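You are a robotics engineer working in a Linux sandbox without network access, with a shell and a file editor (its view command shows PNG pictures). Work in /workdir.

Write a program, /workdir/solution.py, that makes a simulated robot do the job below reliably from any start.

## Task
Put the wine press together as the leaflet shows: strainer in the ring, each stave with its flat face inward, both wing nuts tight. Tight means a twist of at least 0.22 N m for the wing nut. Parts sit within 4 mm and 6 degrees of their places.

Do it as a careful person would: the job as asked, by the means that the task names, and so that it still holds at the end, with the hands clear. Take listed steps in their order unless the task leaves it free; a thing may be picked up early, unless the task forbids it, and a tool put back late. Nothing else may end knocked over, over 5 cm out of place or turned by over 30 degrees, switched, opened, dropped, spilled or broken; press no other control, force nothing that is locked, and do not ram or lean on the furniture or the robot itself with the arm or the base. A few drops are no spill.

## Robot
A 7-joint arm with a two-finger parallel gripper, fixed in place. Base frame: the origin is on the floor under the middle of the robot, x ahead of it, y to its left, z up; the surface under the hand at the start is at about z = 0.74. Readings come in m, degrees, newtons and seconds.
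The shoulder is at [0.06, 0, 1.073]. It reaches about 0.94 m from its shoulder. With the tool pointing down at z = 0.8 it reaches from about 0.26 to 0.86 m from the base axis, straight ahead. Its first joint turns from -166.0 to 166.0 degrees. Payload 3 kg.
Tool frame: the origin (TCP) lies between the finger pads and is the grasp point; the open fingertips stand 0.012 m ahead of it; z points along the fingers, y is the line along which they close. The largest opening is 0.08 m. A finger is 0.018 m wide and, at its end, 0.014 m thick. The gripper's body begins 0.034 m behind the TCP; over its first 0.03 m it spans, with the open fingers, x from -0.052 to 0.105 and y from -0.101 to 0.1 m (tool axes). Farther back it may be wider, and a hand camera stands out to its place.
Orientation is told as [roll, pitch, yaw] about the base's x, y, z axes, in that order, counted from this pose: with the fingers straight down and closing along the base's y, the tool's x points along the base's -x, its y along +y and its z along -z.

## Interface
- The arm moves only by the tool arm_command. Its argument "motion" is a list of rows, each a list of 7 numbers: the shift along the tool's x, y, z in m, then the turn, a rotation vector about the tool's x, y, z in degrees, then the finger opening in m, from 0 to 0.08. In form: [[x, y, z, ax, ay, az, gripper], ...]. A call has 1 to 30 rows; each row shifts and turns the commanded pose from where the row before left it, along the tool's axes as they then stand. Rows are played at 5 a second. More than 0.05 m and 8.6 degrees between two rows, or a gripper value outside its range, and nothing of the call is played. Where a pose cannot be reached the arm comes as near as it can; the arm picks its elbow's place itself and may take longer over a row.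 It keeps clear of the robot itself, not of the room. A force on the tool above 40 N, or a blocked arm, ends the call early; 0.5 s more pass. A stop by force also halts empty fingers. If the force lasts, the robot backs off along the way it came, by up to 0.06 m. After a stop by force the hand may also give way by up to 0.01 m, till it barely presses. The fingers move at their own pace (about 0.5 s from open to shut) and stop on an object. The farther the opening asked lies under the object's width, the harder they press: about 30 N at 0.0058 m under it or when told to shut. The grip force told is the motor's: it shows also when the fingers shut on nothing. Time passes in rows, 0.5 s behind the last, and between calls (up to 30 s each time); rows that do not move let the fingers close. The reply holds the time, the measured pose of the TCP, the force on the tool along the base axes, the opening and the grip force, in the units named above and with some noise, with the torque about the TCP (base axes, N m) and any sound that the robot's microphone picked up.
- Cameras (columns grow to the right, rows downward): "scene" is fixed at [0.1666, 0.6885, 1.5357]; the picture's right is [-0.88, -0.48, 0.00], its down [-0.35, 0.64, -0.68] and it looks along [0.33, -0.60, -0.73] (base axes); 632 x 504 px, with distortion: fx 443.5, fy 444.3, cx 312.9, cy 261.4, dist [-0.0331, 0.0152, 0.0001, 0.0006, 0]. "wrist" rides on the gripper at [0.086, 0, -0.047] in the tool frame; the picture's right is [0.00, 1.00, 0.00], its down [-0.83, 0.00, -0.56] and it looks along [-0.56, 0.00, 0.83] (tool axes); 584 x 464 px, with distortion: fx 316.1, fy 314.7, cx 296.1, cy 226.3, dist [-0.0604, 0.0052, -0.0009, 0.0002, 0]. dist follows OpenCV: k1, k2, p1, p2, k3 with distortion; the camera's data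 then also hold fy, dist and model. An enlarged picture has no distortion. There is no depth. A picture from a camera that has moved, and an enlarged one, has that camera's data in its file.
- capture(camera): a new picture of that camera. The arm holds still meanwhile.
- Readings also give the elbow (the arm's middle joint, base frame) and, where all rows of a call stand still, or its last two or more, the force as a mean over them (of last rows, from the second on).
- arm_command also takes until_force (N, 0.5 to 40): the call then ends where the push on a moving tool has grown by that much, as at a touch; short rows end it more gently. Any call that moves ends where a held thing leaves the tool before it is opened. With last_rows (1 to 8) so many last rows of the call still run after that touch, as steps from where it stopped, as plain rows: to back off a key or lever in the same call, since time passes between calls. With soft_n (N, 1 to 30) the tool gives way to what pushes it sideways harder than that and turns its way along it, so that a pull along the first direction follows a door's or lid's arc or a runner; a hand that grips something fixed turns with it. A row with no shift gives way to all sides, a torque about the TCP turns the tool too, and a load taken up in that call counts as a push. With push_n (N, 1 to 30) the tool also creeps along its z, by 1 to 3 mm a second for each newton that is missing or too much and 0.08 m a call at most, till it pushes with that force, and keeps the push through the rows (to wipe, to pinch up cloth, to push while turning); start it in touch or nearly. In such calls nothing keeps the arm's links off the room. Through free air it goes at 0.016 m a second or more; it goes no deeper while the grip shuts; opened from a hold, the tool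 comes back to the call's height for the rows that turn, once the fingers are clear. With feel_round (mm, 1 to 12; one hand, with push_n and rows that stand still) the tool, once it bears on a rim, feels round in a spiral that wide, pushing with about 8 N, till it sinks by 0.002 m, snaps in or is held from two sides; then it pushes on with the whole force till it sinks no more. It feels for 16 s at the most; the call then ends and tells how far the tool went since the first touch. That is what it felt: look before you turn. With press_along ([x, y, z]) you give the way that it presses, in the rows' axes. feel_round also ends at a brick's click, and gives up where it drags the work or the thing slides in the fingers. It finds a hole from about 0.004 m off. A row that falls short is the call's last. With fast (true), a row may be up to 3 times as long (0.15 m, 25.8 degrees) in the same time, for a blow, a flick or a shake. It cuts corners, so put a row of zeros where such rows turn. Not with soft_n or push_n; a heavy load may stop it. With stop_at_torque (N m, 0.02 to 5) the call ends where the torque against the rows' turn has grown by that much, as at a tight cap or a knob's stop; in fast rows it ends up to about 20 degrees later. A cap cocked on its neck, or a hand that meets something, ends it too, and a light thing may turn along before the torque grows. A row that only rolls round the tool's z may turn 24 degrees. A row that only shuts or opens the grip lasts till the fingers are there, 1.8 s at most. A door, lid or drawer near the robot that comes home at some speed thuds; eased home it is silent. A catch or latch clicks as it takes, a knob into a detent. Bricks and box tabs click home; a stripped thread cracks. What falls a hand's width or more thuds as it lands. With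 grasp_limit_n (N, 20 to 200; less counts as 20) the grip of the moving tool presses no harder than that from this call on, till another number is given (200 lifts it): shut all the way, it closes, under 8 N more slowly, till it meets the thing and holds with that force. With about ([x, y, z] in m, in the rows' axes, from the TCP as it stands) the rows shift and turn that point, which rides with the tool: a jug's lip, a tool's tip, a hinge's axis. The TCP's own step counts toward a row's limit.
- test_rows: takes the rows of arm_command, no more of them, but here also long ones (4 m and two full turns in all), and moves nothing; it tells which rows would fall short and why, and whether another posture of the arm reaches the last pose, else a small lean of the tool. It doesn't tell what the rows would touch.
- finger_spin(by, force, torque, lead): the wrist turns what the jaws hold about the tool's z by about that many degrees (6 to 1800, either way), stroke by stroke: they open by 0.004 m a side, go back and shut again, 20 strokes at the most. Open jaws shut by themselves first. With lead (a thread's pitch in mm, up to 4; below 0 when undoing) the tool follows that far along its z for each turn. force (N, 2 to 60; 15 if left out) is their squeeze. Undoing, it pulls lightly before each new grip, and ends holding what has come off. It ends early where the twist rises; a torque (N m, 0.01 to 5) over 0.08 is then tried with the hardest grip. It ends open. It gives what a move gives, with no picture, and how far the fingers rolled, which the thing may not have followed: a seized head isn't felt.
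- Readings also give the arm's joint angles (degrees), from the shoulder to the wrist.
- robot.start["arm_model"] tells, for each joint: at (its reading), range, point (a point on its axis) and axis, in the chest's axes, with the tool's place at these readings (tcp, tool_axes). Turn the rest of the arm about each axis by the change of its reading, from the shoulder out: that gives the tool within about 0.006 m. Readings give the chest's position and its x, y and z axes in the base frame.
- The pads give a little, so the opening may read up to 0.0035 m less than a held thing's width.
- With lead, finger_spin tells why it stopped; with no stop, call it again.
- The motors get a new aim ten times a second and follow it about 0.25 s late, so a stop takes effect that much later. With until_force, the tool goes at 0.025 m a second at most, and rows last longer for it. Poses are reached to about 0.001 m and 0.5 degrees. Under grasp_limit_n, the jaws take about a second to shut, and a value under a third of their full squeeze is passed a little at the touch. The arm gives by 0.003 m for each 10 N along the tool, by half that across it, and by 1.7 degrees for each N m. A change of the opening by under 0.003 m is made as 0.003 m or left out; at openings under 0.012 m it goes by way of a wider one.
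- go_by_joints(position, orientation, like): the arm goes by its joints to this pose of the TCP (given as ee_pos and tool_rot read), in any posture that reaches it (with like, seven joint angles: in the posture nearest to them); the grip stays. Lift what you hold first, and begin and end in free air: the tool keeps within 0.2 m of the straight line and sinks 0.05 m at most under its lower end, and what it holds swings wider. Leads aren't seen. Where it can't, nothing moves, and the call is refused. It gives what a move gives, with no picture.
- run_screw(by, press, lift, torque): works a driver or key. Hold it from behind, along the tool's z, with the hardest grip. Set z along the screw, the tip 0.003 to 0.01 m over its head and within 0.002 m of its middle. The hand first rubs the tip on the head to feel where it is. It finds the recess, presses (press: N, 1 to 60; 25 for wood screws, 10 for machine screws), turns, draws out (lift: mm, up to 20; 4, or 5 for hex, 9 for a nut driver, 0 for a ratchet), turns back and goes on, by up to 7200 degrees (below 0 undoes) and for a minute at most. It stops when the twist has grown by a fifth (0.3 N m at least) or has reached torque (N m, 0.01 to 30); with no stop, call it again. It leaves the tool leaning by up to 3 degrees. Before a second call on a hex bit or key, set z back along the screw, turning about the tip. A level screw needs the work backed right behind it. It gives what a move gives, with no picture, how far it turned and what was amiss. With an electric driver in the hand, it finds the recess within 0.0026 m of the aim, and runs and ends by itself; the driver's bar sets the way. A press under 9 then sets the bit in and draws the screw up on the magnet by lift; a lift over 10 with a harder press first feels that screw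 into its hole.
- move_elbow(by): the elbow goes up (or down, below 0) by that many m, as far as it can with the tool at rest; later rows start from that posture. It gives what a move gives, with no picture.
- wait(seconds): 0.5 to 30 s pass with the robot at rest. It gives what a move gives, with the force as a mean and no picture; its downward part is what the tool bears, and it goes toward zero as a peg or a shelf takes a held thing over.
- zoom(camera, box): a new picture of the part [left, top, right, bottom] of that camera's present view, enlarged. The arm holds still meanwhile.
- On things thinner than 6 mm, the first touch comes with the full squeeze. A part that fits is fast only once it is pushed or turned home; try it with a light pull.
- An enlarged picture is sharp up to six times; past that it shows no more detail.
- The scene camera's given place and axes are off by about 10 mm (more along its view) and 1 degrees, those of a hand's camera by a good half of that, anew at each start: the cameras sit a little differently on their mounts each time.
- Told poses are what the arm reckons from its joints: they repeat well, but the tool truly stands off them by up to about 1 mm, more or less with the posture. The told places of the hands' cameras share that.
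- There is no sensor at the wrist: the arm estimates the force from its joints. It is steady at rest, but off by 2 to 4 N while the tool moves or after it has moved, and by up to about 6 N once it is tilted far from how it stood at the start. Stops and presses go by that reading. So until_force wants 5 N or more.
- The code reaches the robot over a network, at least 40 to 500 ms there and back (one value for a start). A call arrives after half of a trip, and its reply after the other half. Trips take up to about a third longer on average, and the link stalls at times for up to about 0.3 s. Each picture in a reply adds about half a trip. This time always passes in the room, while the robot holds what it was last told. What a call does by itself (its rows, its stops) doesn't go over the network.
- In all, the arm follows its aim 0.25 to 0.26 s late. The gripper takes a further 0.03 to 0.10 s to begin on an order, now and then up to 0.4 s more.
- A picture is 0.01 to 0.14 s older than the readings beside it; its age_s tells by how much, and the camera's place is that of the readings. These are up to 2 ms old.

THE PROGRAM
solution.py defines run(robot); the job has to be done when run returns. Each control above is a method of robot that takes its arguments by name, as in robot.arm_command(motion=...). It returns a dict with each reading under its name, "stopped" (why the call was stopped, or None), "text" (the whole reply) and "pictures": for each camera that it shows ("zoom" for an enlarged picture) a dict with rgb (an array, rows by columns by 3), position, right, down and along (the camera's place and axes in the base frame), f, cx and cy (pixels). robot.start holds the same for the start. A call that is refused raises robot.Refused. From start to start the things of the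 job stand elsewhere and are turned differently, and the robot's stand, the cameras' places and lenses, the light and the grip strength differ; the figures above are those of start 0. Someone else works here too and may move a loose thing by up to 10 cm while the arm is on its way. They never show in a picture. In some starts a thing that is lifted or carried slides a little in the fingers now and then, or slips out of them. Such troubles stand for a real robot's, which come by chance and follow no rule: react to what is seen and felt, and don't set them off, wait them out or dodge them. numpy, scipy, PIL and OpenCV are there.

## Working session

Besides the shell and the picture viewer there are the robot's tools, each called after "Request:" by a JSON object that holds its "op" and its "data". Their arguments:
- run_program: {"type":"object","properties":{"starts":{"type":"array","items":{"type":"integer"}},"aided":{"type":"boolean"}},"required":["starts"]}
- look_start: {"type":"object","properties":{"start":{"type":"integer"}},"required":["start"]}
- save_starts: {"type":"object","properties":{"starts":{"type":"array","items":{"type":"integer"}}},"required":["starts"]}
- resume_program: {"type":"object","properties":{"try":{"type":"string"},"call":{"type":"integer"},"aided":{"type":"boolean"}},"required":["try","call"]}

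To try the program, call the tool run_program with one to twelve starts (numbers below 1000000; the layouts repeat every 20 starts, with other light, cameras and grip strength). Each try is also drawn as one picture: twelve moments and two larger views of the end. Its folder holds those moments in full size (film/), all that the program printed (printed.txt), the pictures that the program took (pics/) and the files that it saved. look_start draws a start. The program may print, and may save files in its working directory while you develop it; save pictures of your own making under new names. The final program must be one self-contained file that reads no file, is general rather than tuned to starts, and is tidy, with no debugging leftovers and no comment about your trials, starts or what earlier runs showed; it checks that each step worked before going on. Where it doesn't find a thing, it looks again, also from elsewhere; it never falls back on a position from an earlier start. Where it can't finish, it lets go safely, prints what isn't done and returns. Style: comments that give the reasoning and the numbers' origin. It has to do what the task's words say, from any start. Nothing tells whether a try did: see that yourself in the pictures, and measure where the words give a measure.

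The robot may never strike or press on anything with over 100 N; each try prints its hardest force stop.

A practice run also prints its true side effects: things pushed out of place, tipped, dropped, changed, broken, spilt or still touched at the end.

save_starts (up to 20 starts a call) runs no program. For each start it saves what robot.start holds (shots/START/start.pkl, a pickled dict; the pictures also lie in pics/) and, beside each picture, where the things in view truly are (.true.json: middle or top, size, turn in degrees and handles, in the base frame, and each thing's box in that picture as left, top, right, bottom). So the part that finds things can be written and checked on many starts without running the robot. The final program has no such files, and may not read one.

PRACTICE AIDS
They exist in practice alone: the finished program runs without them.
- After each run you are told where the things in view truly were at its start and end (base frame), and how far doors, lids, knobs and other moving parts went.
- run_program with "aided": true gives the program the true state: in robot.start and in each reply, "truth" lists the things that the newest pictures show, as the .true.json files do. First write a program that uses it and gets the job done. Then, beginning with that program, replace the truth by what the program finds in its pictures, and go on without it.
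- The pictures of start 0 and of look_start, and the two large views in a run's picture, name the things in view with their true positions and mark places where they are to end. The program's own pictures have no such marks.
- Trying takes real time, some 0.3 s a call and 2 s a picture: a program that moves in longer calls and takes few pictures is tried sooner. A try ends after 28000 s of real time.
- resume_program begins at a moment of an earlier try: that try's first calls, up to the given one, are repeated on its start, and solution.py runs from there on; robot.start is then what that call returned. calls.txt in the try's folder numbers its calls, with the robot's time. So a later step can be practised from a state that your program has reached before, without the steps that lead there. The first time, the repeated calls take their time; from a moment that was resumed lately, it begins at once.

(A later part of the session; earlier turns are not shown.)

```bash
cd /workdir; cat src/e_handler.py
```

```text
# ------------------------------------------------------------------- pick and place

class Seat:
    """Where a part is to go.

    poses are in the carrier's axes, or in the base frame if there is none, and any of them will do.
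    entry is how far above its seat the part meets the rim that guides it.  drops are the heights at
    which it may be let go, and twist is how far it has to be turned clockwise before that.  vantage
    is the step of the tool that brings the seat into sight where the part hides it."""

    def __init__(self, carrier, poses, entry=0.0, drops=(0.0,), twist=0, costs=None, vantage=(0, 0, 0)):
        self.carrier, self.poses, self.entry, self.drops, self.twist = carrier, poses, entry, drops, twist
        self.costs, self.vantage = costs or [0] * len(poses), shift(*vantage)

    def placed(self, pose):
        return self.carrier.pose @ pose if self.carrier else pose

    def ways(self, grasp):
        """(cost, legs, seat pose, drop) for each way to set in a part that is held so."""
        for (pose, cost), drop in itertools.product(zip(self.poses, self.costs), self.drops):
            goal = self.placed(pose)
            tool = shift(z=drop) @ goal @ inv(grasp)
            if tool[2, 2] > -0.45:
                continue
            turned = [swung(tool, at(goal), -angle) for angle in range(self.twist, 0, -25)]
            yield cost + 500 * drop, [[tool, *turned[::-1]]], pose, drop

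    def miss(self, part):
        """The shift from the nearest seat pose to a part, and the angle between the two."""
        errors = [(part.centre() - apply(self.placed(pose), part.middle), as_step(inv(self.placed(pose)) @ part.pose))
                  for pose in self.poses]
        return min(((gap, norm(d[3:5] if part.round else d[3:])) for gap, d in errors),
                   key=lambda error: norm(error[0]) + 0.001 * error[1])


class Landing(Seat):
    """Spots of the table for a part.  If it is laid down, the hand has to get at it again with a lean of
    30 degrees, from which it can be stood up."""

    def __init__(self, part, poses, costs):
        super().__init__(None, poses, costs=costs)
        self.middle = part.middle

    def ways(self, grasp):
        for cost, legs, pose, drop in super().ways(grasp):
            if 45 < lean_of(pose) < 135:
                legs = legs + [[hand_down(apply(pose, self.middle) + 0.015 * UP, bearing(pose[:3, 2]), 30)]]
            yield cost, legs, pose, drop


def turns(pose, period):
    return [pose @ turn(z=yaw) for yaw in range(0, 360, period)]


# A grip is (cost, opening, width of the part, tool pose in the part's axes).

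def wall_grips(radius, width, top):
    """On a ring's wall, between two slots.  It takes 10 mm of wall to keep the far side from sagging."""
    return [(abs(pitch), width + 0.014, width,
             turn(z=angle) @ hand_down([radius, 0, top + FINGERTIP - 0.01], yaw, pitch))
            for angle in range(15, 360, 30) for yaw in (90, -90) for pitch in (0, 12)]


def stave_grip(yaw, pitch, depth):
    """The fingertips' lowest corner is depth under the top, and the pads' middle on the stave's axis."""
    hand = hand_down([0, 0, 0], yaw, pitch)
    corner = FINGERTIP * np.cos(np.radians(pitch)) + 0.009 * abs(np.sin(np.radians(pitch)))
    return shift(*-0.006 * hand[:2, 2], STAVE_LENGTH - depth + corner) @ hand


RING_GRIPS = wall_grips((RING_IN + RING_OUT) / 2, RING_OUT - RING_IN, RING_HEIGHT)
HOOP_GRIPS = wall_grips((HOOP_IN + HOOP_OUT) / 2, HOOP_OUT - HOOP_IN, HOOP_HEIGHT)
STRAINER_GRIPS = [(0, 0.035, 0.018, hand_down([0, 0, KNOB_TOP - 0.005], yaw, pitch))
                  for yaw in range(0, 360, 30) for pitch in (0, -12, 12, 25)]
# On the handle's hub.  For reach the hand may lean and turn, as far as the handle stays clear of it.
CROSSBAR_GRIPS = [(abs(skew) + 0.5 * abs(pitch), 0.04, 0.02, hand_down([0, 0, HANDLE_HEIGHT], yaw + skew, pitch))
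                  for yaw in (0, 180) for skew in (0, 20, -20) for pitch in range(-24, 33, 8)]
# Across its thickness a stave can be set in between its neighbours.  A deep grip holds best, but next
# to a post the hand has to stay higher, above the step.  Across its width, the fingers have to stay
# above the neighbours, and they keep to one side where another stave leans on it.
STAVE_GRIPS = [(cost + 0.1 * abs(pitch), width + 0.008, width, shift(middle) @ stave_grip(yaw + half, pitch, depth))
               for cost, width, middle, yaw, depth in ((0, 0.013, 0.0015, 90, 0.03), (12, 0.01, 0, 90, 0.0135),
                                                       (24, 0.0238, 0, 0, 0.016), (32, 0.0238, 0, 0, 0.009),
                                                       (45, 0.0238, 0.006, 0, 0.012), (45, 0.0238, -0.006, 0, 0.012))
               for half in (0, 180) for pitch in range(-60, 61, 10)]


def lying_nut_grip(tilt, yaw, pitch, gap):
    """Across the tips of a nut that lies so tilted.  One tip may rest on the table, so the pads' lowest
    corner goes right under the tips, to a gap above the table."""
    rest, hand = resting(NUT, turn(x=tilt)), hand_down([0, 0, 0], yaw, pitch)
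    side = 1 if hand[2, 0] < 0 else -1
    lowest, under = apply(hand, [[side * x, 0, FINGERTIP] for x in (0.009, 0.009 * np.tanh(abs(pitch) / 22))])
    tips = apply(rest, [0, 0, WING_MIDDLE])
    return inv(rest) @ shift(*(tips - under)[:2], gap - lowest[2]) @ hand


# Across the wings' tips.  On a standing nut the pads' ends pass the tips' middle by 5.5 mm, or by
# less where the hand has to stay clear of the crossbar's handle.
NUT_GRIPS = [(cost, 0.058, 2 * WING_REACH, hand_down([0, 0, WING_MIDDLE], yaw, pitch) @ shift(z=past - FINGERTIP))
             for cost, past in ((0, 0.0055), (6, 0.003), (15, 0.001), (25, 0.0))
             for yaw in (90, -90) for pitch in range(-60, 61, 10)]
LYING_NUT_GRIPS = [(cost + abs(tilt) - 90, 0.058, 2 * WING_REACH, lying_nut_grip(tilt, yaw, pitch, gap))
                   for tilt in (90, -90, 118, -118) for cost, gap in ((0, 0.0013), (8, 0.0022)) for yaw in (90, -90)
                   for pitch in (0, 12, -12, 22, -22, 30, -30, 40, -40)]
# Where something is in the way of that, a nut can be moved by its hub: round it if it stands, and by
# its two faces, with one finger between the wings, if it lies.
HUB_GRIPS = [(30, 0.034, 2 * HUB_RADIUS, hand_down([0, 0, 0.014], yaw, pitch))
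             for yaw in (0, 180) for pitch in range(-45, 46, 15)]
HUB_GRIPS += [(30, 0.044, 0.0145, shift(z=0.007) @ turn(x=side + tipped) @ hand_down([0, 0, 0.006], yaw, pitch))
              for side in (90, -90) for tipped in (0, 28, -28) for yaw in (0, 180) for pitch in range(-45, 46, 15)]


def stray_grips():
    """On a stave that lies anyhow.  The flatter the hand comes, the nearer it keeps to the end on its
    side, so that the stave stays clear of the palm.  The fingertips pass its axis by up to 4 mm."""
    grips, stave = [], surface(STAVE)
    for (width, yaw), half, pitch in itertools.product(((0.013, 90), (0.0238, 0)), (0, 180), range(-150, 151, 10)):
        for slide, (cost, past) in itertools.product((0, 0.015, -0.015), ((0, 0.004), (10, 0.001))):
            along = 0.035 * np.cos(np.radians(pitch)) + slide
            tool = hand_down([0.0015, 0, STAVE_LENGTH / 2 + along], yaw + half, pitch) @ shift(z=past - FINGERTIP)
            tool = tool @ shift(z=-0.009 / np.tan(np.radians(np.clip(abs(wrap(pitch, 180)), 40, 90))))
            if abs(along) < 0.035 and distance(stave, place(hand_shapes(0.08)[4:], tool)).min() > 0.004:
                grips.append((cost + 300 * abs(slide), width + 0.01, width, tool))
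    return grips


GRIPS = {"ring": RING_GRIPS, "strainer": STRAINER_GRIPS, "stave": STAVE_GRIPS, "hoop": HOOP_GRIPS,
         "crossbar": CROSSBAR_GRIPS, "wing nut": NUT_GRIPS}
MOVING_GRIPS = {**GRIPS, "stave": stray_grips(), "wing nut": NUT_GRIPS + LYING_NUT_GRIPS + HUB_GRIPS}
# (cost, pose) in which to set a part down on the table.  Lying down is for when the arm cannot turn
# it upright in one go.  A nut falls back on its base from a tilt of up to 40 degrees.
NUT_LANDINGS = [(0, 0), (5, 15), (10, 28), (100, 90), (200, 118)]
LANDINGS = {"stave": [(0, STANDING), (0, OTHER_END_UP)] + [(100, rest) for rest, _ in STAVE_RESTS],
            "wing nut": [(cost, resting(NUT, turn(x=sign * tilt))) for cost, tilt in NUT_LANDINGS for sign in (1, -1)]}

IN_HAND = [0.0015, 0.0007, 0.002, 1.5, 2.5, 1.5]   # how far a part may shift and turn in the fingers
# Rounds of tries for a part that lands on the rim of its seat, in level axes with x as the hand's.
# The seats take a part from about 1.3 mm off.
SEARCH = [[(0, 0), (0, 0)], [(0, 0), (0.0015, 0), (-0.0015, 0)], [(0, 0), (0, 0.0013), (0, -0.0013)],
          [(0, 0), (0.003, 0), (-0.003, 0)]]


class Handler(Bench):
    """Takes parts, carries them, and sets them in by sight and by feel."""

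    def __init__(self, arm):
        super().__init__(arm)
        self.hold_width = 0.0

    def sight(self, part):
        """Measure a part from where the hand is; False if it is not there."""
        before = part.pose
        spread = NEAR if part.carrier else np.multiply(NEAR, [2, 2, 1, 1, 1, 2])
        if not self.measure(part, self.play_of(part, before, spread)):
            return False
        # The ring has 1.5 mm of play in the pan; what has moved it farther has moved the whole press.
        return part is not self.ring or part.carrier is None or norm((at(part.pose) - at(self.pan.pose))[:2]) < 0.003

    def choose_grip(self, part, grips, seat):
        """A grip in which the fingers close on nothing but the part, and with which it can be set into a seat."""
        options = []
        for grip in grips:
            cost, opening, width, hold = grip
            tool = part.pose @ hold
            if tool[2, 2] < -0.45 and self.room(apply(tool, finger_points(width)), part) > 0.001:
                leg = [tool @ shift(z=-0.08), tool]
                options += [(cost + more, opening, [leg, *legs], grip) for more, legs, *_ in seat.ways(inv(hold))]
        return self.choose(options, part)[3]

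    def take(self, part, grips, seat):
        """Pick a part up for a seat."""
        obscure = False   # it is in its place, but does not show well from where the hand comes
        for _ in range(4):
            _, opening, width, hold = self.choose_grip(part, grips, seat)
            self.arm.opening = opening
            self.travel(self.aloft(part.pose @ hold @ shift(z=-0.08)))
            self.arm.rest()
            here, before = self.arm.aim, part.cloud()
            if not self.review():
                continue
            if self.arm.aim is not here:
                self.travel(here)
                self.arm.rest()
            if not (self.sight(part) or obscure):
                self.find(part)
                obscure = norm(part.cloud() - before).max() < 0.003
            elif norm(part.cloud() - before).max() < 0.006:
                break
        else:
            raise Trouble(f"the {part.name} is not where it seems to be")
        if any(self.descend(part.pose @ hold @ shift(z=-back)) for back in (0.08, 0.035)):
            raise Trouble(f"the hand met something on its way to the {part.name}")
        self.arm.rest()
        if not (self.sight(part) or obscure):
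            raise Trouble(f"the {part.name} is no longer where it was")
        tool = part.pose @ hold
        self.arm.go(tool @ shift(z=-0.028))
        if self.descend(tool) and norm(at(self.arm.pose) - at(tool)) > 0.002:
            raise Trouble(f"the hand met something on its way to the {part.name}")
        self.arm.grip(0.0)
        # The pads give, so that the opening may read up to 3.5 mm under the width.
        if not width - 0.0035 < self.arm.width < width + 0.2 * opening:
            self.arm.grip(opening)
            raise Trouble(f"the fingers did not close on the {part.name}")
        self.held, self.grasp, self.hold_width = part, inv(self.arm.pose) @ part.pose, self.arm.width
        # The fingers centre the part between them.
        self.grasp = shift(y=-apply(self.grasp, at(hold))[1]) @ self.grasp
        part.carrier = None
        self.arm.go(raised(self.arm.aim, self.arm.aim[2, 3] + 0.024), pace=0.012)

    def check_hold(self):
        """See how the part hangs in the fingers now; False if it has turned so far that plans have to change."""
        part, before = self.held, self.grasp
        if self.arm.width < 0.002:
            raise Trouble(f"the {part.name} has slipped out of the fingers")
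        slid = [shift(z=slide) @ before for slide in ((0, 0.012, 0.024) if part.shapes is STAVE else (0, 0.012))]
        picture = self.picture_of(part, 0.012, self.arm.pose @ slid[-1])
        spread, grasps = np.array(IN_HAND), slid + [turn(y=pivot) @ before for pivot in (10, -10, 20, -20)]
        if part.shapes is STAVE:
            # The pads lie flat on it, so that it can hardly but slide and pivot.  The pivot shows at its far end.
            spread = spread * [1, 1, 1, 0.2, 1, 0.15]
            ends = apply(part.pose, [[0, 0, 0.003], [0, 0, STAVE_LENGTH - 0.003]])
            if hidden(ends, picture.eye, bodies(other for other in self.known(part) if other.shapes is STAVE)).any():
                spread, grasps = spread * [0, 0.5, 0.5, 1, 0, 0], slid[:2]
            else:   # from so near its steps show plainly which face is the flat one
                grasps.insert(0, before @ shift(2 * np.clip(inv(before)[0, 3], 0, 0.0015)) @ turn(z=180))
        trials = [self.fitted(part, part.pose, spread, picture, frame=self.arm.pose)]
        for grasp in grasps:
            if max(trials, key=by_merit)[0] < 0.85:
                share, pose = self.fitted(part, self.arm.pose @ grasp, spread * [3, 1, 3, 2, 2, 1], picture,
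                                          frame=self.arm.pose)
                trials.append((share - 0.1, pose))   # a far guess has to do clearly better
        share, pose = max(trials, key=by_merit)
        if share > SURE:
            self.grasp = inv(self.arm.pose) @ pose
        self.known()
        return norm(as_step(inv(before) @ self.grasp)[3:]) < 8

    def bring(self, seat):
        """Carry the held part over its seat and measure both; returns the seat pose and the drop."""
        for _ in range(4):
            _, _, ((tool, *_), *_), pose, drop = self.choose((cost, round(self.hold_width + 0.006, 3), *more)
                                                             for cost, *more in seat.ways(self.grasp))
            self.travel(self.aloft(tool @ seat.vantage))
            self.arm.rest()
            here = self.arm.aim
            if not (self.check_hold() and self.review()):
                continue
            if self.arm.aim is not here:
                self.travel(here)
                self.arm.rest()
            if seat.carrier is None or self.sight(seat.carrier):
                return pose, drop
            self.find(seat.carrier)
        raise Trouble(f"the {seat.carrier.name} is not where it seems to be")

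    def set_in(self, seat, holds=None):
        """Lower the held part into its seat, trying round about if it lands on the rim.  It may pivot there,
        which shows only where it hangs free, so each round of tries begins from above."""
        for offsets in SEARCH:
            pose, drop = self.bring(seat)
            ahead = turn(z=yaw_of(self.arm.aim))
            if any(self.lower(seat, pose, drop, apply(ahead, [x, y, 0]), holds) for x, y in offsets):
                return
        raise Trouble(f"the {self.held.name} does not go in")

    def lower(self, seat, pose, drop, offset, holds):
        """One try at a seat; True if the part is in.  holds is the test of that, where its height does not tell."""
        arm, part = self.arm, self.held

        def tool_at(height, aside=(0, 0, 0)):
            goal = seat.placed(pose)
            if part.round:
                goal = goal @ turn(z=yaw_of(inv(goal) @ arm.pose @ self.grasp))
            return shift(*aside) @ shift(z=height) @ goal @ inv(self.grasp)

        # From just over the rim both are measured again, in the posture that counts.
        hover = tool_at(seat.entry + 0.007) @ seat.vantage
        arm.go(raised(tool_at(0) if hover[2, 3] > arm.aim[2, 3] else hover, max(hover[2, 3], arm.aim[2, 3])))
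        if self.descend(hover):
            if seat.carrier is None and arm.pose[2, 3] - hover[2, 3] < 0.012:
                return True   # it hangs lower than was thought, and is on the table already
            raise Trouble(f"the {part.name} met something on its way down")
        arm.rest()
        if not self.check_hold():
            raise Trouble(f"the {part.name} has turned in the fingers")
        if seat.carrier and not self.sight(seat.carrier):
            raise Trouble(f"the {seat.carrier.name} is no longer where it was")
        arm.go(raised(tool_at(0, offset), arm.aim[2, 3] - 0.003))
        self.descend(tool_at(drop or -0.002, offset))
        height = arm.pose[2, 3] - tool_at(0)[2, 3]
        if drop + 0.002 < height < seat.entry - 0.004:   # past the rim, and held up by friction
            arm.feel(tool_at(drop or -0.002, offset), 10)
        arm.rest()
        if holds:
            done = holds(height)
        else:
            self.check_hold()   # on a rim it may have given way in the fingers
            gap, angle = seat.miss(part)
            done = gap[2] < max(drop + 0.003, seat.entry / 2) and angle < 5
        if not done:
            arm.go(raised(arm.aim, max(arm.aim[2, 3] + 0.005, tool_at(seat.entry + 0.005)[2, 3])), pace=0.01)
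        return done

    def let_go(self, clear=0.007):
        """Open the fingers just clear of the part and back away from it."""
        part = self.held
        self.known()
        self.held = None
        self.arm.grip(round(self.hold_width + clear, 3))
        self.arm.go(raised(self.arm.aim, self.arm.aim[2, 3] + 0.03), pace=0.015)
        return part

    def free_spots(self, part):
        """Three points of the table that are in easy reach and have the most room round them."""
        radii, ways = (grid.ravel() for grid in np.meshgrid(np.arange(0.36, 0.66, 0.03), np.arange(-150, 150, 4)))
        spots = (SHOULDER + radii[:, None] * heading(ways)) * [1, 1, 0] + UP * self.table
        gaps = [norm(spots[:, None, :2] - other.cloud()[::7, :2]).min(1) for other in self.known(part)]
        room = np.min([*gaps, distance(spots, self.fixtures), -2 * distance(spots, self.top)], axis=0)
        merit = np.minimum(room, 0.16) - 0.15 * abs(radii - 0.5) - 0.05 * norm(spots - part.centre())
        chosen = []
        for _ in range(3):
            chosen.append(spots[merit.argmax()])
            merit[norm(spots - chosen[-1]) < 0.08] = -np.inf
        return chosen

    def landing(self, part):
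        """Where and how a part may be set down."""
        landings = LANDINGS.get(part.name, [(0, STANDING)])
        if self.held is part:   # if it hangs too badly for any of them, it is let go just over the table
            landings = landings + [(cost + 300, shift(z=0.008) @ pose) for cost, pose in landings]
        costs, poses = zip(*[(cost + 3 * rank, level(spot, yaw) @ pose)
                             for rank, spot in enumerate(self.free_spots(part))
                             for yaw in range(0, 360, 30) for cost, pose in landings])
        return Landing(part, poses, costs)

    def set_down(self, part):
        """Move a part to a free spot of the table, upright if the arm can manage that."""
        if self.held is not part:
            self.take(part, MOVING_GRIPS[part.name], self.landing(part))
        self.set_in(self.landing(part), lambda height: True)
        self.let_go(0.012)
        self.find(part)

    def install(self, part, seat, holds=None):
        """Bring a part into its seat, by way of the table if it lies badly or hangs badly in the fingers."""
        if part.pose is None or part.lost:
            self.find(part)
        for _ in range(6):
            if self.held or lean_of(part.pose) < 30:
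                with contextlib.suppress(Stuck):
                    if self.held is None:
                        self.take(part, GRIPS[part.name], seat)
                    return self.set_in(seat, holds)
            self.set_down(part)
        raise Stuck(f"the {part.name} cannot be brought to its place")

    def recover(self):
        """After a trouble: note what has fallen, and get clear of whatever was touched."""
        self.arm.rest()
        if self.held and self.arm.width < 0.002:
            self.known()
            part, self.held = self.held, None
            part.lost, part.attempts = True, 0
            while part.cloud()[:, 2].min() > self.table + 0.002 and self.room(part.cloud()) > 0:
                part.pose = shift(z=-0.002) @ part.pose
        rise = np.clip(self.aloft(self.arm.aim)[2, 3] - self.arm.aim[2, 3], 0, 0.03)
        self.arm.play(line(self.arm.aim, raised(self.arm.aim, self.arm.aim[2, 3] + rise), 0.01))

    def press(self, point, depth, force):
        """Push down on a point with the shut fingertips, by depth at most."""
        tips = [hand_down(point, yaw, pitch) @ shift(z=-FINGERTIP)
                for yaw in range(0, 360, 15) for pitch in (0, 10, -10)]
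        _, self.arm.opening, ((above,),) = self.choose((0, 0.0, [[shift(z=0.006) @ tip]]) for tip in tips)
        self.travel(above)
        self.arm.feel(shift(z=-0.006 - depth) @ above, force)
        self.arm.go(above)
```

```bash
cd /workdir; cat src/f_strays.py src/g_nuts.py
```

```text
# --------------------------------------------------------------------- fallen staves

BAR_TURN = 5   # degrees between the directions in which bars are sought


def bar_scores(picture, points, known):
    """For each direction in the picture, how much it looks like the middle of a stave at each point:
    a long straight edge 5 to 13 mm off on either side.  A stave has the rack's colour, so that only
    its edges tell it, and those of the known body do not count."""
    plain = np.ones(picture.size[::-1], np.float32)
    if known:
        edges = Edges(picture, known)
        for pixel, along in zip(edges.pixels, edges.along):
            cv2.line(plain, *np.rint([pixel - 4 * along, pixel + 4 * along]).astype(int), 0, 3)
    pixels = picture.project(points)
    scale, half = 0.001 / picture.pixel_size(points.mean(0)), 260   # the cells are millimetres
    square = np.stack(np.meshgrid(*[np.arange(-half, half + 1)] * 2), -1)
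    scores = []
    for angle in range(0, 180, BAR_TURN):
        axes = turn(z=angle)[:2, :2]
        grid = (picture.size / 2 + scale * square @ axes.T).astype(np.float32)
        colours = cv2.blur(picture.sample(grid), (7, 1))
        edge = contrast(np.roll(colours, 1, 0) - np.roll(colours, -1, 0))
        edge = edge / (edge + 3 * FAINTEST_EDGE) * cv2.remap(plain, grid, None, cv2.INTER_LINEAR)
        lines = cv2.blur(cv2.dilate(edge, np.ones((3, 1))), (95, 1))
        sides = cv2.dilate(np.maximum(lines - cv2.blur(lines, (1, 21)), 0), np.ones((9, 1)))
        bars = np.sqrt(np.roll(sides, 9, 0) * np.roll(sides, -9, 0))
        column, row = np.rint((pixels - picture.size / 2) @ axes / scale + half).clip(0, 2 * half).astype(int).T
        scores.append(bars[row, column])
    return np.array(scores).T


def bar_poses(pictures, points, leans, floor, known, count):
    """Poses, about their middles, of the staves that several pictures agree on best, among the
    points and leans, outside the known body and no lower than the floor."""
    points = points[distance(points, known) > 0.002]
    scores = [bar_scores(picture, points, known) for picture in pictures]
    best = np.argsort(-sum(score.max(1) for score in scores))[:6000]
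    points = points[best]
    ways = np.array([turn(z=yaw) @ turn(y=lean) for lean in leans
                     for yaw in np.arange(0, 360, 5 / np.sin(np.radians(max(lean, 0.5))))])
    total = 0
    for picture, score in zip(pictures, scores):
        slopes = np.stack([picture.project(points + 0.001 * d) - picture.project(points) for d in np.eye(3)], -1)
        du, dv = (slopes @ ways[:, :3, 2].T).transpose(1, 0, 2)
        index = np.rint(np.degrees(np.arctan2(dv, du)) / BAR_TURN).astype(int) % score.shape[1]
        total = total + np.take_along_axis(score[best], index, 1)
    total[points[:, 2:] - STAVE_LENGTH / 2 * ways[:, 2, 2] < floor - 0.004] = 0
    poses = []
    for _ in range(count):
        i, k = np.unravel_index(total.argmax(), total.shape)
        poses.append(shift(*points[i]) @ ways[k])
        axis = ways[k, :3, 2]
        near = (norm(np.cross(points - points[i], axis)) < 0.012) & (norm(points - points[i]) < 0.04)
        total[np.ix_(near, np.abs(ways[:, :3, 2] @ axis) > 0.94)] = 0
    return poses


class Retriever(Handler):
    """A stave that slips may come to lie anyhow, on the rack or against it, so it is sought in space."""

    def stave_fit(self, stave, poses, spread, pictures):
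        """The best (agreement, pose) of a stave near any of some poses; spread is in its own axes."""
        others, trials = bodies(other for other in self.known(stave) if not other.lost), [(0.0, poses[0])]
        for pose in poses:
            share, pose = self.fitted(stave, pose, spread, *pictures, frame=pose @ shift(*stave.middle))
            points = apply(pose, stave.points)
            shown = sum(np.mean(picture.inside(picture.project(points))) > 0.6 for picture in pictures)
            # Its axis is 6.5 mm under its faces.  The ends may be in a hole, of which the models know nothing,
            # and another stave that it leans on gives way by up to 10 mm at the top.
            axis = apply(pose, stave.middle + np.outer(np.linspace(-0.03, 0.03, 13), UP))
            gaps = distance(axis, others) + 0.15 * np.maximum(axis[:, 2] - self.table - 0.035, 0)
            if shown > 1 and points[:, 2].min() > self.table - 0.004 and gaps.min() > 0.003:
                trials.append((share, pose))
        return max(trials, key=by_merit)

    def scan(self, stave, centre):
        """Likely poses of a stave within 0.14 m of a point of the table, from four pictures."""
        span = np.arange(-0.14, 0.141, 0.004)
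        known = bodies(other for other in self.known(stave) if not other.lost)
        floor = centre + np.stack(np.meshgrid(span, span, [0.0]), -1).reshape(-1, 3)
        pictures = []
        for yaw, pitch in ((0, 34), (-75, 5), (45, 0), (165, 5)):
            self.look_at(centre, bearing(centre - SHOULDER) + yaw, pitch)
            pictures.append(self.arm.picture(centre + 1.3 * (floor - centre)))
        # It can be high up only where it has the press to lean on.
        points = np.vstack([floor + UP * z for z in np.arange(0.006, 0.125, 0.004)])
        points = points[(points[:, 2] < self.table + 0.075) | (norm((points - self.pan.centre())[:, :2]) < 0.1)]
        bars = bar_poses(pictures, points, range(90, 0, -6), self.table, known, 20)
        # One that has landed on its end shows little of its length, so those have a list of their own.
        on_rack = distance(floor + 0.01 * UP, self.rack.body()) < 0
        upright = floor + np.outer(STAVE_LENGTH / 2 + RACK_TOP * on_rack, UP)
        bars += bar_poses(pictures, upright, [0], self.table, known, 6)
        tries = [[bar @ turn(z=roll) @ shift(*-stave.middle) for roll in range(0, 180, 45)] for bar in bars]
        holes = [self.rack.pose @ hole for hole in RACK_HOLES] + [self.ring.pose @ slot for slot in SLOTS]
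        tries += [[hole] for hole in holes if norm((at(hole) - centre)[:2]) < 0.15]
        found = [self.stave_fit(stave, poses, [0.003, 0.003, 0.008, 3, 3, 12], pictures) for poses in tries]
        return [pose for share, pose in sorted(found, key=lambda trial: -trial[0])[:2] if share > 0.52]

    def identify(self, part, pose, spread=ROUGH):
        """A stave is seen from three sides, which tells its faces apart."""
        if part.shapes is not STAVE:
            return super().identify(part, pose, spread)
        part.pose, pictures = pose, []
        across = bearing(pose[:3, 2]) + 90 if 30 < lean_of(pose) < 150 else yaw_of(pose)
        for yaw, pitch in ((across, -5), (across + 90, 20), (across + 180, -5)):
            self.look_at(part.centre(), yaw, pitch)
            pictures.append(self.picture_of(part, 0.014))
        for spread in ([0.002, 0.002, 0.003, 3, 3, 6], [0.001, 0.001, 0.001, 1, 1, 2]):
            share, pose = self.stave_fit(part, [pose, pose @ turn(z=180)], spread, pictures)
        if share < 0.6:   # models laid on the rack or on plank joints reach 0.55
            return False
        part.pose, part.lost = pose @ OTHER_END_UP if lean_of(pose) > 90 else pose, False
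        return True

    def sight(self, part):
        """One picture can tell that a stray stave is still there, but cannot improve on the three that found it."""
        if part.shapes is not STAVE or part.carrier:
            return super().sight(part)
        return self.fitted(part, part.pose, [0.0007] * 3 + [0.7] * 3, self.picture_of(part))[0] > SURE

    def find(self, part, spread=ROUGH):
        if part.shapes is not STAVE:
            return super().find(part, spread)
        if part.carrier:
            super().find(part.carrier)
        fell = part.pose
        if not part.lost and self.identify(part, fell):
            return
        part.carrier, part.lost, scanned = None, True, []
        for centre in (at(fell), at(self.rack.pose), at(self.pan.pose)):
            centre = np.r_[centre[:2], self.table]
            if all(norm(centre - other) > 0.04 for other in scanned):
                if any(self.identify(part, pose) for pose in self.scan(part, centre)):
                    return
                scanned.append(centre)
        part.pose = fell
        super().find(part)


# ------------------------------------------------------------------------ wing nuts

THREAD_PITCH = 0.00125   # an 8 mm thread
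TIGHT = 0.4              # N m; 0.22 is asked, and the arm's estimate may be off by 0.1
WEDGE_FORCE = 20         # N, the softest grip there is; behind the wings it makes 0.5 to 0.6 N m


def crank_pose(hub, angle, yaw, side, wrist):
    """The pose in which one finger of the open hand bears on the wing that points along angle.

    hub is the point of the stud's axis at the fingertip's height.  The hand keeps its yaw, and the
    wrist stays where it is, a level offset from the axis, so that only the finger circles."""
    half = np.array([0.00875, 0.00675, 0])   # of the fingertip's section
    along, ahead = heading(angle - yaw), heading(angle - yaw - 90)
    # The fingertip's leading corner pushes 17 mm from the axis.  It changes over to the next
    # corner a little before the wing is parallel to the side between them.
    corner = half * np.tanh(3 * heading(angle - yaw - 100))
    middle = (0.017 - corner @ along) * along - (WING_HALF + half @ np.abs(ahead)) * ahead
    tip = hub + apply(turn(z=yaw), middle)
    back = hub + wrist + UP * (WRIST + FINGERTIP) - tip
    lean = np.degrees(np.cross(UP, back / norm(back)))
    return shift(*tip) @ turn(*lean) @ hand_down([0, 0, 0], yaw) @ shift(0, -side * (0.04 + half[1]), -FINGERTIP)


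class NutFitter(Retriever):
    """The crossbar's handle leaves the hand a third of a turn at most.  So a nut is started on its
    stud in the fingers, run down with one fingertip, and tightened in the fingers again."""

    def fitted(self, part, pose, spread, *pictures, frame=None):
        """However a lying or held nut has rocked about its axis, it is noted as level.  The fingers have
        to take it and leave it level, or the lower one would meet the table."""
        trial, held = functools.partial(super().fitted, part, frame=frame), part is self.held
        if part not in self.nuts or not held and lean_of(pose) < 45:
            return trial(pose, spread, *pictures)
        rocks = (0, NUT_ROCK, -NUT_ROCK) if held or lean_of(pose) < 105 else (0,)
        share, found = max((trial(pose @ turn(z=rock), spread, *pictures) for rock in rocks), key=by_merit)
        rock = yaw_of(inv(pose) @ found) if held else np.degrees(np.arctan(found[2, 0] / found[2, 1]))
        return share, found @ turn(z=-rock)

    def identify(self, part, pose, spread=ROUGH):
        found = super().identify(part, pose, spread)
        if found and part in self.nuts:
            part.carrier = next((stud for stud in self.studs if norm(at(stud.pose) - at(part.pose)) < 0.015), None)
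        return found

    def sight_press(self):
        """Turning a nut can shift the whole press.  Its crossbar shows best, and has under 1 mm of play."""
        share, pose = self.fitted(self.crossbar, self.crossbar.pose, np.multiply(NEAR, [2, 2, 0.5, 1, 1, 1]),
                                  self.picture_of(self.crossbar))
        if share > SURE:
            self.put(self.pan, pose @ inv(self.crossbar.pose) @ self.pan.pose)
        return share > SURE

    def sight(self, part):
        """A stud has too few edges to be found alone, and the nut in the hand may hide it."""
        if part not in self.studs:
            return super().sight(part)
        if not self.sight_press():
            return False
        self.measure(part, [0.001, 0.001, 0, 0, 0, 0])
        return True

    def lay_out(self, nut):
        """Move a nut to a free spot before the crossbar goes on, whose handle would keep the forearm
        from reaching behind the press.  If the nut cannot be got at yet, that is left for later."""
        if self.held is None:
            self.find(nut)
        try:
            self.set_down(nut)
        except Stuck:
            if self.held:
                raise

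    def start_nut(self, nut, stud):
        seat = Seat(stud, turns(shift(z=-0.003), 15), 0.003, twist=50)
        nut.attempts += 1
        self.install(nut, seat, lambda height: height < 0.0025 and self.thread_takes(seat.twist))
        self.let_go(0.012)
        nut.carrier = stud

    def thread_takes(self, twist):
        """Turn the held nut with a light push; True if it then withstands a light pull."""
        pushed, axis = shift(z=-0.0008) @ self.arm.aim, at(self.arm.pose @ self.grasp)
        turned = [swung(pushed, axis, -angle) for angle in np.linspace(0, twist, 11)[1:]]
        if not self.arm.play(turned):
            raise Trouble("the wing nut would not turn")
        self.arm.rest()
        height = self.arm.pose[2, 3]
        self.arm.play(line(self.arm.aim, shift(z=0.005) @ self.arm.aim, 0.001), until_force=5)
        self.arm.rest()
        if self.arm.pose[2, 3] - height > 0.0025:
            self.arm.go(raised(self.arm.aim, height + 0.008))
            self.arm.go(raised(pushed, height + 0.008))
            return False
        self.arm.go(raised(self.arm.aim, height))
        return True

    def see_nut(self, nut, stud, yaw):
        """Measure a nut on its stud, with the wings near yaw; returns the gap under it."""
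        self.arm.opening = 0.08
        for side, pitch in ((None, 15), (70, 5), (-70, 5)):
            self.look_at(at(stud.pose), side and side + bearing(at(stud.pose) - SHOULDER), pitch)
            if not self.sight_press():
                self.find(self.pan)
                continue
            top = self.crossbar.pose[2, 3] + BAR_TOP
            nut.pose = level([*at(stud.pose)[:2], nut.pose[2, 3]], yaw)
            picture = self.picture_of(nut, 0.015)
            guesses = [shift(z=lift) @ nut.pose @ turn(z=more)
                       for more in (0, -30, 30, 60, -60, 90) for lift in (0, (top - nut.pose[2, 3]) / 2)]
            share, pose = max((self.fitted(nut, guess, [0.001] * 3 + [0, 0, 12], picture) for guess in guesses),
                              key=by_merit)
            if share > 0.6:   # with one wing right and the other wrong, a fit reaches 0.55
                nut.pose, stud.pose = pose, shift(*(at(pose) - at(stud.pose))[:2]) @ stud.pose
                return pose[2, 3] - top
        nut.carrier, nut.lost = None, True
        raise Trouble("the wing nut is not on its stud")

    def crank(self, nut, angle):
        """Push a wing round by an angle; False if it met resistance before that."""
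        def pose(turned, setting):
            hub = at(nut.pose) + UP * (0.0155 - THREAD_PITCH * max(turned, 0) / 360)
            return crank_pose(hub, yaw_of(nut.pose) - turned, *setting)

        outward = bearing(nut.centre() - self.pan.centre())
        # The last turn is the lowest, where the handle is most in the way.  The finger may have to
        # leave anywhere on it.
        options = [(100 * norm(wrist), 0.08, [[pose(angle - back, setting)] for back in range(360, 0, -45)], setting)
                   for yaw in range(0, 360, 15) for side in (1, -1)
                   for wrist in [apply(turn(z=outward), [out, across, 0]) for out in (0.03, 0.06, 0, -0.04, -0.08)
                                 for across in (0, 0.06, -0.06, 0.12, -0.12)]
                   for setting in [(outward + yaw, side, wrist)]]
        _, self.arm.opening, _, setting = self.choose(options, nut, nut.carrier, self.pan)
        start = pose(-35, setting)   # well behind the wing
        self.travel(shift(z=0.02) @ start)
        if self.arm.feel(start):
            raise Trouble("the finger did not get in behind the wing")
        turned = np.arange(-20, angle + 20, 20)
        poses = [pose(t, setting) for t in turned]
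        done = self.arm.play(poses, until_force=9)
        self.arm.go(raised(self.arm.aim, self.arm.aim[2, 3] + 0.02))
        reached = turned[np.argmin([norm((at(p) - at(self.arm.pose))[:2]) for p in poses])]
        return done, yaw_of(nut.pose) - reached

    def tighten(self, nut):
        """Shut the fingers aslant behind the wings, which drives them on by up to 20 degrees; returns
        the torque that took.  The arm is at rest meanwhile, when its reading is at its best."""
        options = []
        for half, lean, way, behind, lift in itertools.product((0, 180), range(0, 48, 8), range(0, 360, 30), (32, 39),
                                                               (0, 0.004, 0.008)):
            # From 32 degrees behind, the fingers' edges meet the wings just inside their tips.  A
            # leaning finger is broader.  The other choices are for where the handle is in the way.
            hand = turn(*lean * heading(way)) @ hand_down([0, 0, 0], yaw_of(nut.pose) + half - 90 + behind + 0.4 * lean)
            tool = shift(*at(nut.pose) + (0.016 + lift) * UP) @ hand @ shift(z=-0.004)
            approach = raised(tool @ shift(z=-0.03), tool[2, 3] + 0.03)
            uneven = 100 * hand[2, 1] ** 2   # where one finger stands higher, it may pass over its wing
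            options.append((0.2 * lean + uneven + 2 * (behind - 32) + 2000 * lift, 0.054, [[approach, tool, approach]]))
        _, opening, ((approach, tool, _),) = self.choose(options, nut)
        self.arm.opening = opening
        self.travel(approach)
        if self.descend(tool):
            self.arm.play(line(self.arm.aim, approach, 0.01))
            raise Trouble("the fingers did not get round the wing nut")
        torques = []
        for width, limit in ((opening, 200), (0.0, WEDGE_FORCE), (opening, 200)):
            self.arm.grip(width, limit)
            self.arm.rest()
            torques.append(self.arm.reply["ft_torque"][2])
        self.arm.play(line(self.arm.aim, approach, 0.015))   # the wings may have pushed the hand aside
        return torques[1] - (torques[0] + torques[2]) / 2

    def fit_nut(self, stud):
        nut = self.held or min((nut for nut in self.nuts if nut.carrier in (None, stud)),
                               key=lambda nut: (nut.carrier is None, not nut.lost, nut.attempts))
        if self.held is None and nut.carrier is None:
            self.find(nut)
        if nut.carrier is None:
            self.start_nut(nut, stud)
        elif nut.carrier is not stud:
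            raise Trouble("the wing nut is on the other stud")
        yaw, loose = yaw_of(nut.pose), True
        for _ in range(16):
            gap = self.see_nut(nut, stud, yaw)
            # The gap is seen to a millimetre or so; for the rest, what the finger has felt counts.
            if loose or gap > 0.003:
                loose, yaw = self.crank(nut, 360 * np.clip(gap / THREAD_PITCH + 1, 2, 4))
            else:
                torque = self.tighten(nut)
                if torque > TIGHT:
                    return
                loose, yaw = torque < 0.08, yaw_of(nut.pose) - 15
        raise Trouble("the wing nut does not get tight")
```

```bash
cd /workdir; cat src/h_job.py; cat dev/dbg.py dev/e5.py; cat dev/sim.py
```

```text
# -------------------------------------------------------------------------- the job

# The task allows 4 mm and 6 degrees; a margin is kept for the error of measuring.
GAP_ALLOWED, ANGLE_ALLOWED = 0.003, 4.5
FARTHEST_STUD = 0.71   # from the shoulder; up to there the hand can lean every way to pass the handle


class Job(NutFitter):

    def __init__(self, arm):
        super().__init__(arm)
        ring, pan = self.ring, self.pan
        self.seats = {
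            ring: Seat(pan, turns(shift(z=PAN_FLOOR), 30), PAN_RIM - PAN_FLOOR, (0.0, 0.005)),
            self.strainer: Seat(ring, turns(STANDING, 30), RING_HEIGHT),
            self.hoop: Seat(ring, turns(shift(z=SLOT_FLOOR + HOOP_STEP), 30), STAVE_LENGTH - HOOP_STEP, (0.01, 0.0115)),
            self.crossbar: Seat(pan, turns(shift(z=POST_SHOULDER - BAR_BOTTOM), 180), STUD_TOP - POST_SHOULDER,
                                vantage=(0.05, 0.04, -0.04))}
        self.slots = [Seat(ring, [slot], RING_HEIGHT - SLOT_FLOOR, (0.0, 0.004, 0.008, 0.0115)) for slot in SLOTS]

    def get_bearings(self):
        if not self.spots:
            self.survey()
        self.calibrate()
        self.find(self.pan)
        for stud, x in zip(self.studs, (POST_X, -POST_X)):
            stud.pose, stud.carrier = self.pan.pose @ shift(x, 0, STUD_TOP), self.pan
        self.find(self.crossbar)
        self.count_staves()

    def draw_nearer(self):
        """Draw the empty pan in by its rim if a stud is too far out for its nut to be turned.  That is done
        once, by less than the 5 cm that would count as out of place, and not over any other part."""
        pan = self.pan
        excess = max(norm((at(stud.pose) - SHOULDER)[:2]) for stud in self.studs) - FARTHEST_STUD
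        shadow = pan.cloud() * [1, 1, 0] + UP * (self.table + 0.003)
        ways = [(min(excess, most), heading(bearing(SHOULDER - at(pan.pose)) + side))
                for most in (0.04, 0.025) for side in (0, 15, -15, 30, -30)]
        ways = [(by, way) for by, way in ways if self.room(shadow + by * way, *self.family(pan)) > 0.006]
        if excess < 0.01 or pan.attempts or not ways:
            return
        by, way = ways[0]
        tips = [hand_down(at(pan.pose) + (PAN_FLOOR + 0.004) * UP + 0.05 * way, yaw, pitch) @ shift(z=-FINGERTIP)
                for yaw in range(0, 360, 15) for pitch in (0, 10, -10, 20, -20)]
        # The fingertips meet the rim 25 mm on, where the hand still has to be clear of the posts.
        _, self.arm.opening, ((start,), _) = self.choose((0, 0.0, [[tip], [shift(*0.025 * way + 0.015 * UP) @ tip]])
                                                         for tip in tips)
        self.travel(self.aloft(start))
        self.arm.rest()
        if not self.review() or self.descend(start) or not self.arm.feel(shift(*0.03 * way) @ start):
            raise Trouble("the pan is no longer where it was")
        pan.attempts, touch = 1, self.arm.aim
        self.arm.play(line(touch, shift(*(by + 0.004) * way) @ touch, 0.004))   # the arm gives by 4 mm or more
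        self.put(pan, shift(*(at(self.arm.pose) - at(touch)) * [1, 1, 0]) @ pan.pose)
        self.arm.go(shift(*-0.015 * way) @ self.arm.aim)
        self.find(pan)

    def inspect(self, part, seat):
        """Measure a part that was let go in its seat; returns its shift and angle from there."""
        seated = min(map(seat.placed, seat.poses), key=lambda pose: norm(as_step(inv(pose) @ part.pose)[3:]))
        self.arm.go(raised(self.arm.aim, self.arm.aim[2, 3] + 0.02))
        self.arm.rest()
        picture = self.picture_of(part, 0.012)
        share, pose = max((self.fitted(part, pose, [0.001, 0.001, 0.002, 1.5, 1.5, 1.5], picture)
                           for pose in (seated, shift(z=0.006) @ seated)), key=by_merit)
        if share < SURE:
            part.lost = True
            raise Trouble(f"the {part.name} is not to be seen in its place")
        part.pose = pose
        return seat.miss(part)

    def mount(self, part, seat):
        part.attempts += 1
        self.install(part, seat)
        self.let_go()
        for _ in range(5):
            gap, angle = self.inspect(part, seat)
            if norm(gap) < GAP_ALLOWED and angle < ANGLE_ALLOWED:
                part.carrier = seat.carrier
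                return
            if not 0.001 < gap[2] < seat.entry:
                break
            # It hangs on its way down, and is pressed where it stands highest.
            points = part.cloud()
            top = apply(part.pose, [0, 0, STAVE_LENGTH]) if part.shapes is STAVE else points[points[:, 2].argmax()]
            self.press(top, gap[2] + 0.004, 10)
        raise Trouble(f"the {part.name} does not sit in its place")

    def mount_stave(self, seat):
        """A fallen stave goes first, since it is in the way; if it cannot be got at, it waits until the rack
        is emptier.  Of those in the rack the far ones go first, while the near ones need not be reached over."""
        def rank(stave):
            return stave.attempts, stave.carrier is not None, -norm(stave.centre() - SHOULDER)

        for stave in sorted((stave for stave in self.staves if stave.carrier is not self.ring), key=rank):
            with contextlib.suppress(Stuck):
                if self.held in (None, stave):
                    return self.mount(stave, seat)
        raise Stuck("no stave can be brought to the slot")

    def steps(self):
        def mounting(part):
            return part.name, functools.partial(self.mount, part, self.seats[part])

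        return [("finding the parts", self.get_bearings), ("drawing the pan into reach", self.draw_nearer),
                mounting(self.ring), mounting(self.strainer),
                *[(f"stave {i + 1}", functools.partial(self.mount_stave, slot)) for i, slot in enumerate(self.slots)],
                mounting(self.hoop),
                *[("laying out a wing nut", functools.partial(self.lay_out, nut)) for nut in self.nuts],
                mounting(self.crossbar),
                *[(f"wing nut {i + 1}", functools.partial(self.fit_nut, stud)) for i, stud in enumerate(self.studs)]]

    def persist(self, name, action, tries=10):
        """Do a step, and again from what is then seen if it goes wrong; False if it never works."""
        for self.setbacks in range(tries):
            try:
                if self.setbacks:
                    self.recover()
                if self.held and self.setbacks % 2 == 0:   # a fresh grip may do better
                    self.set_down(self.held)
                action()
                return True
            except (Trouble, self.arm.robot.Refused, ValueError) as trouble:   # the last from an empty picture
                print(f"{name}: {trouble}")
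        return False

    def withdraw(self):
        """Set down what is still held, and take the hand up and back, clear of everything."""
        self.recover()
        if self.held:
            self.set_down(self.held)
        self.travel(drawn_in(raised(self.arm.aim, self.ceiling() + 0.15), 0.4))

    def release(self):
        """The last resort: lower the held part until something bears it, and open the fingers."""
        self.descend(raised(self.arm.aim, self.table + self.hang(self.arm.aim) - 0.002))
        self.let_go()


def run(robot):
    job = Job(Arm(robot))
    undone = list(itertools.dropwhile(lambda step: job.persist(*step), job.steps()))
    if not job.persist("clearing the hand", job.withdraw, 2) and job.held:
        job.persist("letting go", job.release, 2)
    print("Not done: " + ", ".join(name for name, _ in undone) if undone else "The wine press is assembled.")


# ---- development only
import pickle, time, traceback
np.set_printoptions(precision=4,suppress=True,linewidth=200)
SHOTS=[]; LOG=open('log.txt','w'); CUR={}
def log(*t):
    a=CUR.get('arm'); print(f"{a.reply['time']:6.1f}" if a else '',*t,file=LOG,flush=True)
def rgb(pic): return np.clip(np.exp(pic.log)-16,0,255).astype(np.uint8)[:,:,::-1].copy()
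def draw(pic,body,others=(),im=None,col=None):
    im=rgb(pic) if im is None else im
    if not body: return im
    e=Edges(pic,body,others)
    if len(e.points)==0: return im
    limit=max(1.0,0.00035/pic.pixel_size(e.points[0]));o,f=e.nearest(2.5*limit)
    for u,ok in zip(e.pixels,f&(abs(o)<limit)): cv2.circle(im,tuple((u*16).astype(int)),18,col or ((0,255,0) if ok else (255,0,255)),-1,cv2.LINE_AA,4)
    return im
def snap(name,pic,body=(),others=()):
    n=f'{len(SHOTS):03d}_{name.replace(" ","")}'; cv2.imwrite(n+'.jpg',draw(pic,body,others),[1,85]);SHOTS.append(name); return n
def state(a):
    l=a.reply; return f"p {at(a.pose)} pol {polar(a.pose)[3:].round(0)} F {l['contact_force']} T {l['ft_torque']} w {l['gripper_width']} {(l['stopped'] or '')[:50]}"
def say(a,*t): log(*t,'|',state(a))
def P(T): return f'[{at(T).round(4)} yaw {yaw_of(T):.1f} lean {lean_of(T):.1f}]'
def D(A,B):
    d=as_step(inv(A)@B); return f'{((at(B)-at(A))*1e3).round(1)}{d[3:].round(1)}'
def wrapm(cls,name,after):
    f=getattr(cls,name)
    def g(self,*a,**k):
        t=time.time()
        try: r=f(self,*a,**k)
        except Trouble as e: log('!!',name,e); raise
        after(self,r,time.time()-t,*a,**k); return r
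    setattr(cls,name,g)
_init=Arm.__init__
def _i(self,robot): _init(self,robot); CUR['arm']=self
Arm.__init__=_i
_pic=Arm.picture
def _p(self,points=None):
    p=_pic(self,points); CUR['n']=CUR.get('n',0)+1; p.n=CUR['n']; return p
Arm.picture=_p
FITS=[]
def _fit(self,r,dt,part,pose,spread,picture,*more,frame=None):
    others=bodies(self.known(*self.family(part)))+(moved(bodies(self.family(part)[1:]),r[1]@inv(part.pose)) if part.pose is not None else [])
    if len(more)==3 and r[0]<.5: return
    n=snap(part.name,picture,place(part.shapes,r[1]),others) if not more or r[0]>.55 else ''
    FITS.append((picture.n,part.name,r[1],r[0],self.arm.correction,self.arm.pose,self.arm.width,part is self.held,[(o.name,o.pose) for o in self.known(part)]))
    log('  fit',n,'pic',picture.n,'HELD' if part is self.held else '',round(r[0],2),D(pose,r[1]),P(r[1]))
wrapm(Bench,'fitted',_fit)
wrapm(Bench,'choose',lambda s,r,dt,*a,**k: log('  choose',f'{dt:.1f}s cost {r[0]:.0f} open {r[1]:.3f}',[polar(l[-1])[[1,3,4,5]].round(2).tolist() for l in r[2]]))
wrapm(Arm,'feel',lambda s,r,dt,pose,*a,**k: say(s,'  feel',r,'left',((at(pose)-at(s.pose))*1e3).round(1)))
wrapm(Arm,'grip',lambda s,r,dt,o,*a: say(s,'  grip',o,s.reply['finger_force']))
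wrapm(Arm,'untwist',lambda s,r,dt,g: say(s,'  UNTWIST',D(g,s.pose),s.reply['joint angles']))
for _n in ('lay_out','scan','identify','set_down','crank','tighten','see_nut','thread_takes','recover','find','take','bring','set_in','let_go','calibrate','survey','count_staves','press','inspect','review'):
    for _c in (Bench,Handler,Retriever,NutFitter,Job):
        if _n in _c.__dict__: wrapm(_c,_n,lambda s,r,dt,*a,_n=_n,**k: log(_n,getattr(a[0],'name','') if a else '',f'{dt:.0f}s',r if _n in('identify','inspect','review','crank','tighten','see_nut','thread_takes') else ''))
def dump(): pickle.dump(FITS,open('fits.pkl','wb'))
_play=Arm.play
def _pl(self,poses,**k):
    r=_play(self,poses,**k)
    if not r and not (k.get('until_force')==6): say(self,'  STOP',len(poses),k)
    if 'heard' in self.reply['text'] or 'sound' in self.reply['text']: log('  SOUND',[l for l in self.reply['text'].split('\n') if 'heard' in l or 'sound' in l])
    return r
Arm.play=_pl

_steps=Job.steps
def _s(self):
    def logged(name,action):
        def go():
            log('=====',name,self.setbacks)
            if self.setbacks>5 or self.arm.reply["time"]>3300: raise RuntimeError('dev abort')
            action()
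        return name,go
    return [logged(*s) for s in _steps(self) if not any(s[0].startswith(k) for k in SKIP)]
Job.steps=_s
_run=run
SKIP=()
def run(robot):
    t=time.time()
    try: _run(robot)
    except Exception: print(traceback.format_exc()[-900:])
    dump(); print('real',round(time.time()-t))
from lib import *
import time
class FA(Arm):
    def __init__(s,pose,width):
        s.pose=s.aim=pose; s.width=width; s.opening=.03; s.asked=0
        s.mount=np.eye(4); s.mount[:3,:3]=np.array([[0,1,0],[-.83,0,-.56],[-.56,0,.83]]).T; s.mount[:3,3]=.086,0,-.047
    def reaches(s,p): s.asked+=1; return True
def state(run,n,name):
    """Job as it stood at a fit; returns job, part"""
    R=Run(run); f=[f for f in R.fits if f[0]==n and f[1]==name][-1]
    j=Job(FA(f[5],f[6])); pool=j.loose+j.staves+j.studs
    def give(nm,T):
        p=next(p for p in pool if p.name==nm and p.pose is None); p.pose=T; return p
    part=give(name,f[2])
    for nm,T in f[8]: give(nm,T)
    j.table=j.pan.pose[2,3]
    ps=[loadpic(x,np.zeros(6)) for x in R.files[:4]]
    from t4 import screen
    [screen(p) for p in ps]; views=[(p,p.eye*[1,1,0]+[0,0,.74]) for p in ps[:3]]
    j.tint=np.median(np.vstack([(lambda c,s,_:chroma(c[s]))(*flat_view(p,s,.15,.01)) for p,s in views]),0)
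    j.map_table(views,bearing(ps[1].eye-SHOULDER)); j.look_at=lambda *a:None; j.arm.picture=lambda:ps[3]; j.map_stands(ps[:3]); del j.look_at,j.arm.picture
    return j,part
class Done(Exception): pass
def plan(j,f,*a):
    ch=j.choose
    def c(o,*b):
        o=list(o); t=time.time()
        try: r=ch(o,*b)
        except Stuck: print('  stuck',len(o),round(time.time()-t,1)); raise Done
        print('  options',len(o),round(time.time()-t,1),'s cost',round(r[0]),'open',r[1],[polar(l[-1])[[1,3,4,5]].round(2).tolist() for l in r[2]]); j.last=r; raise Done
    j.choose=c
    try: f(*a)
    except Done: pass
    del j.choose
```

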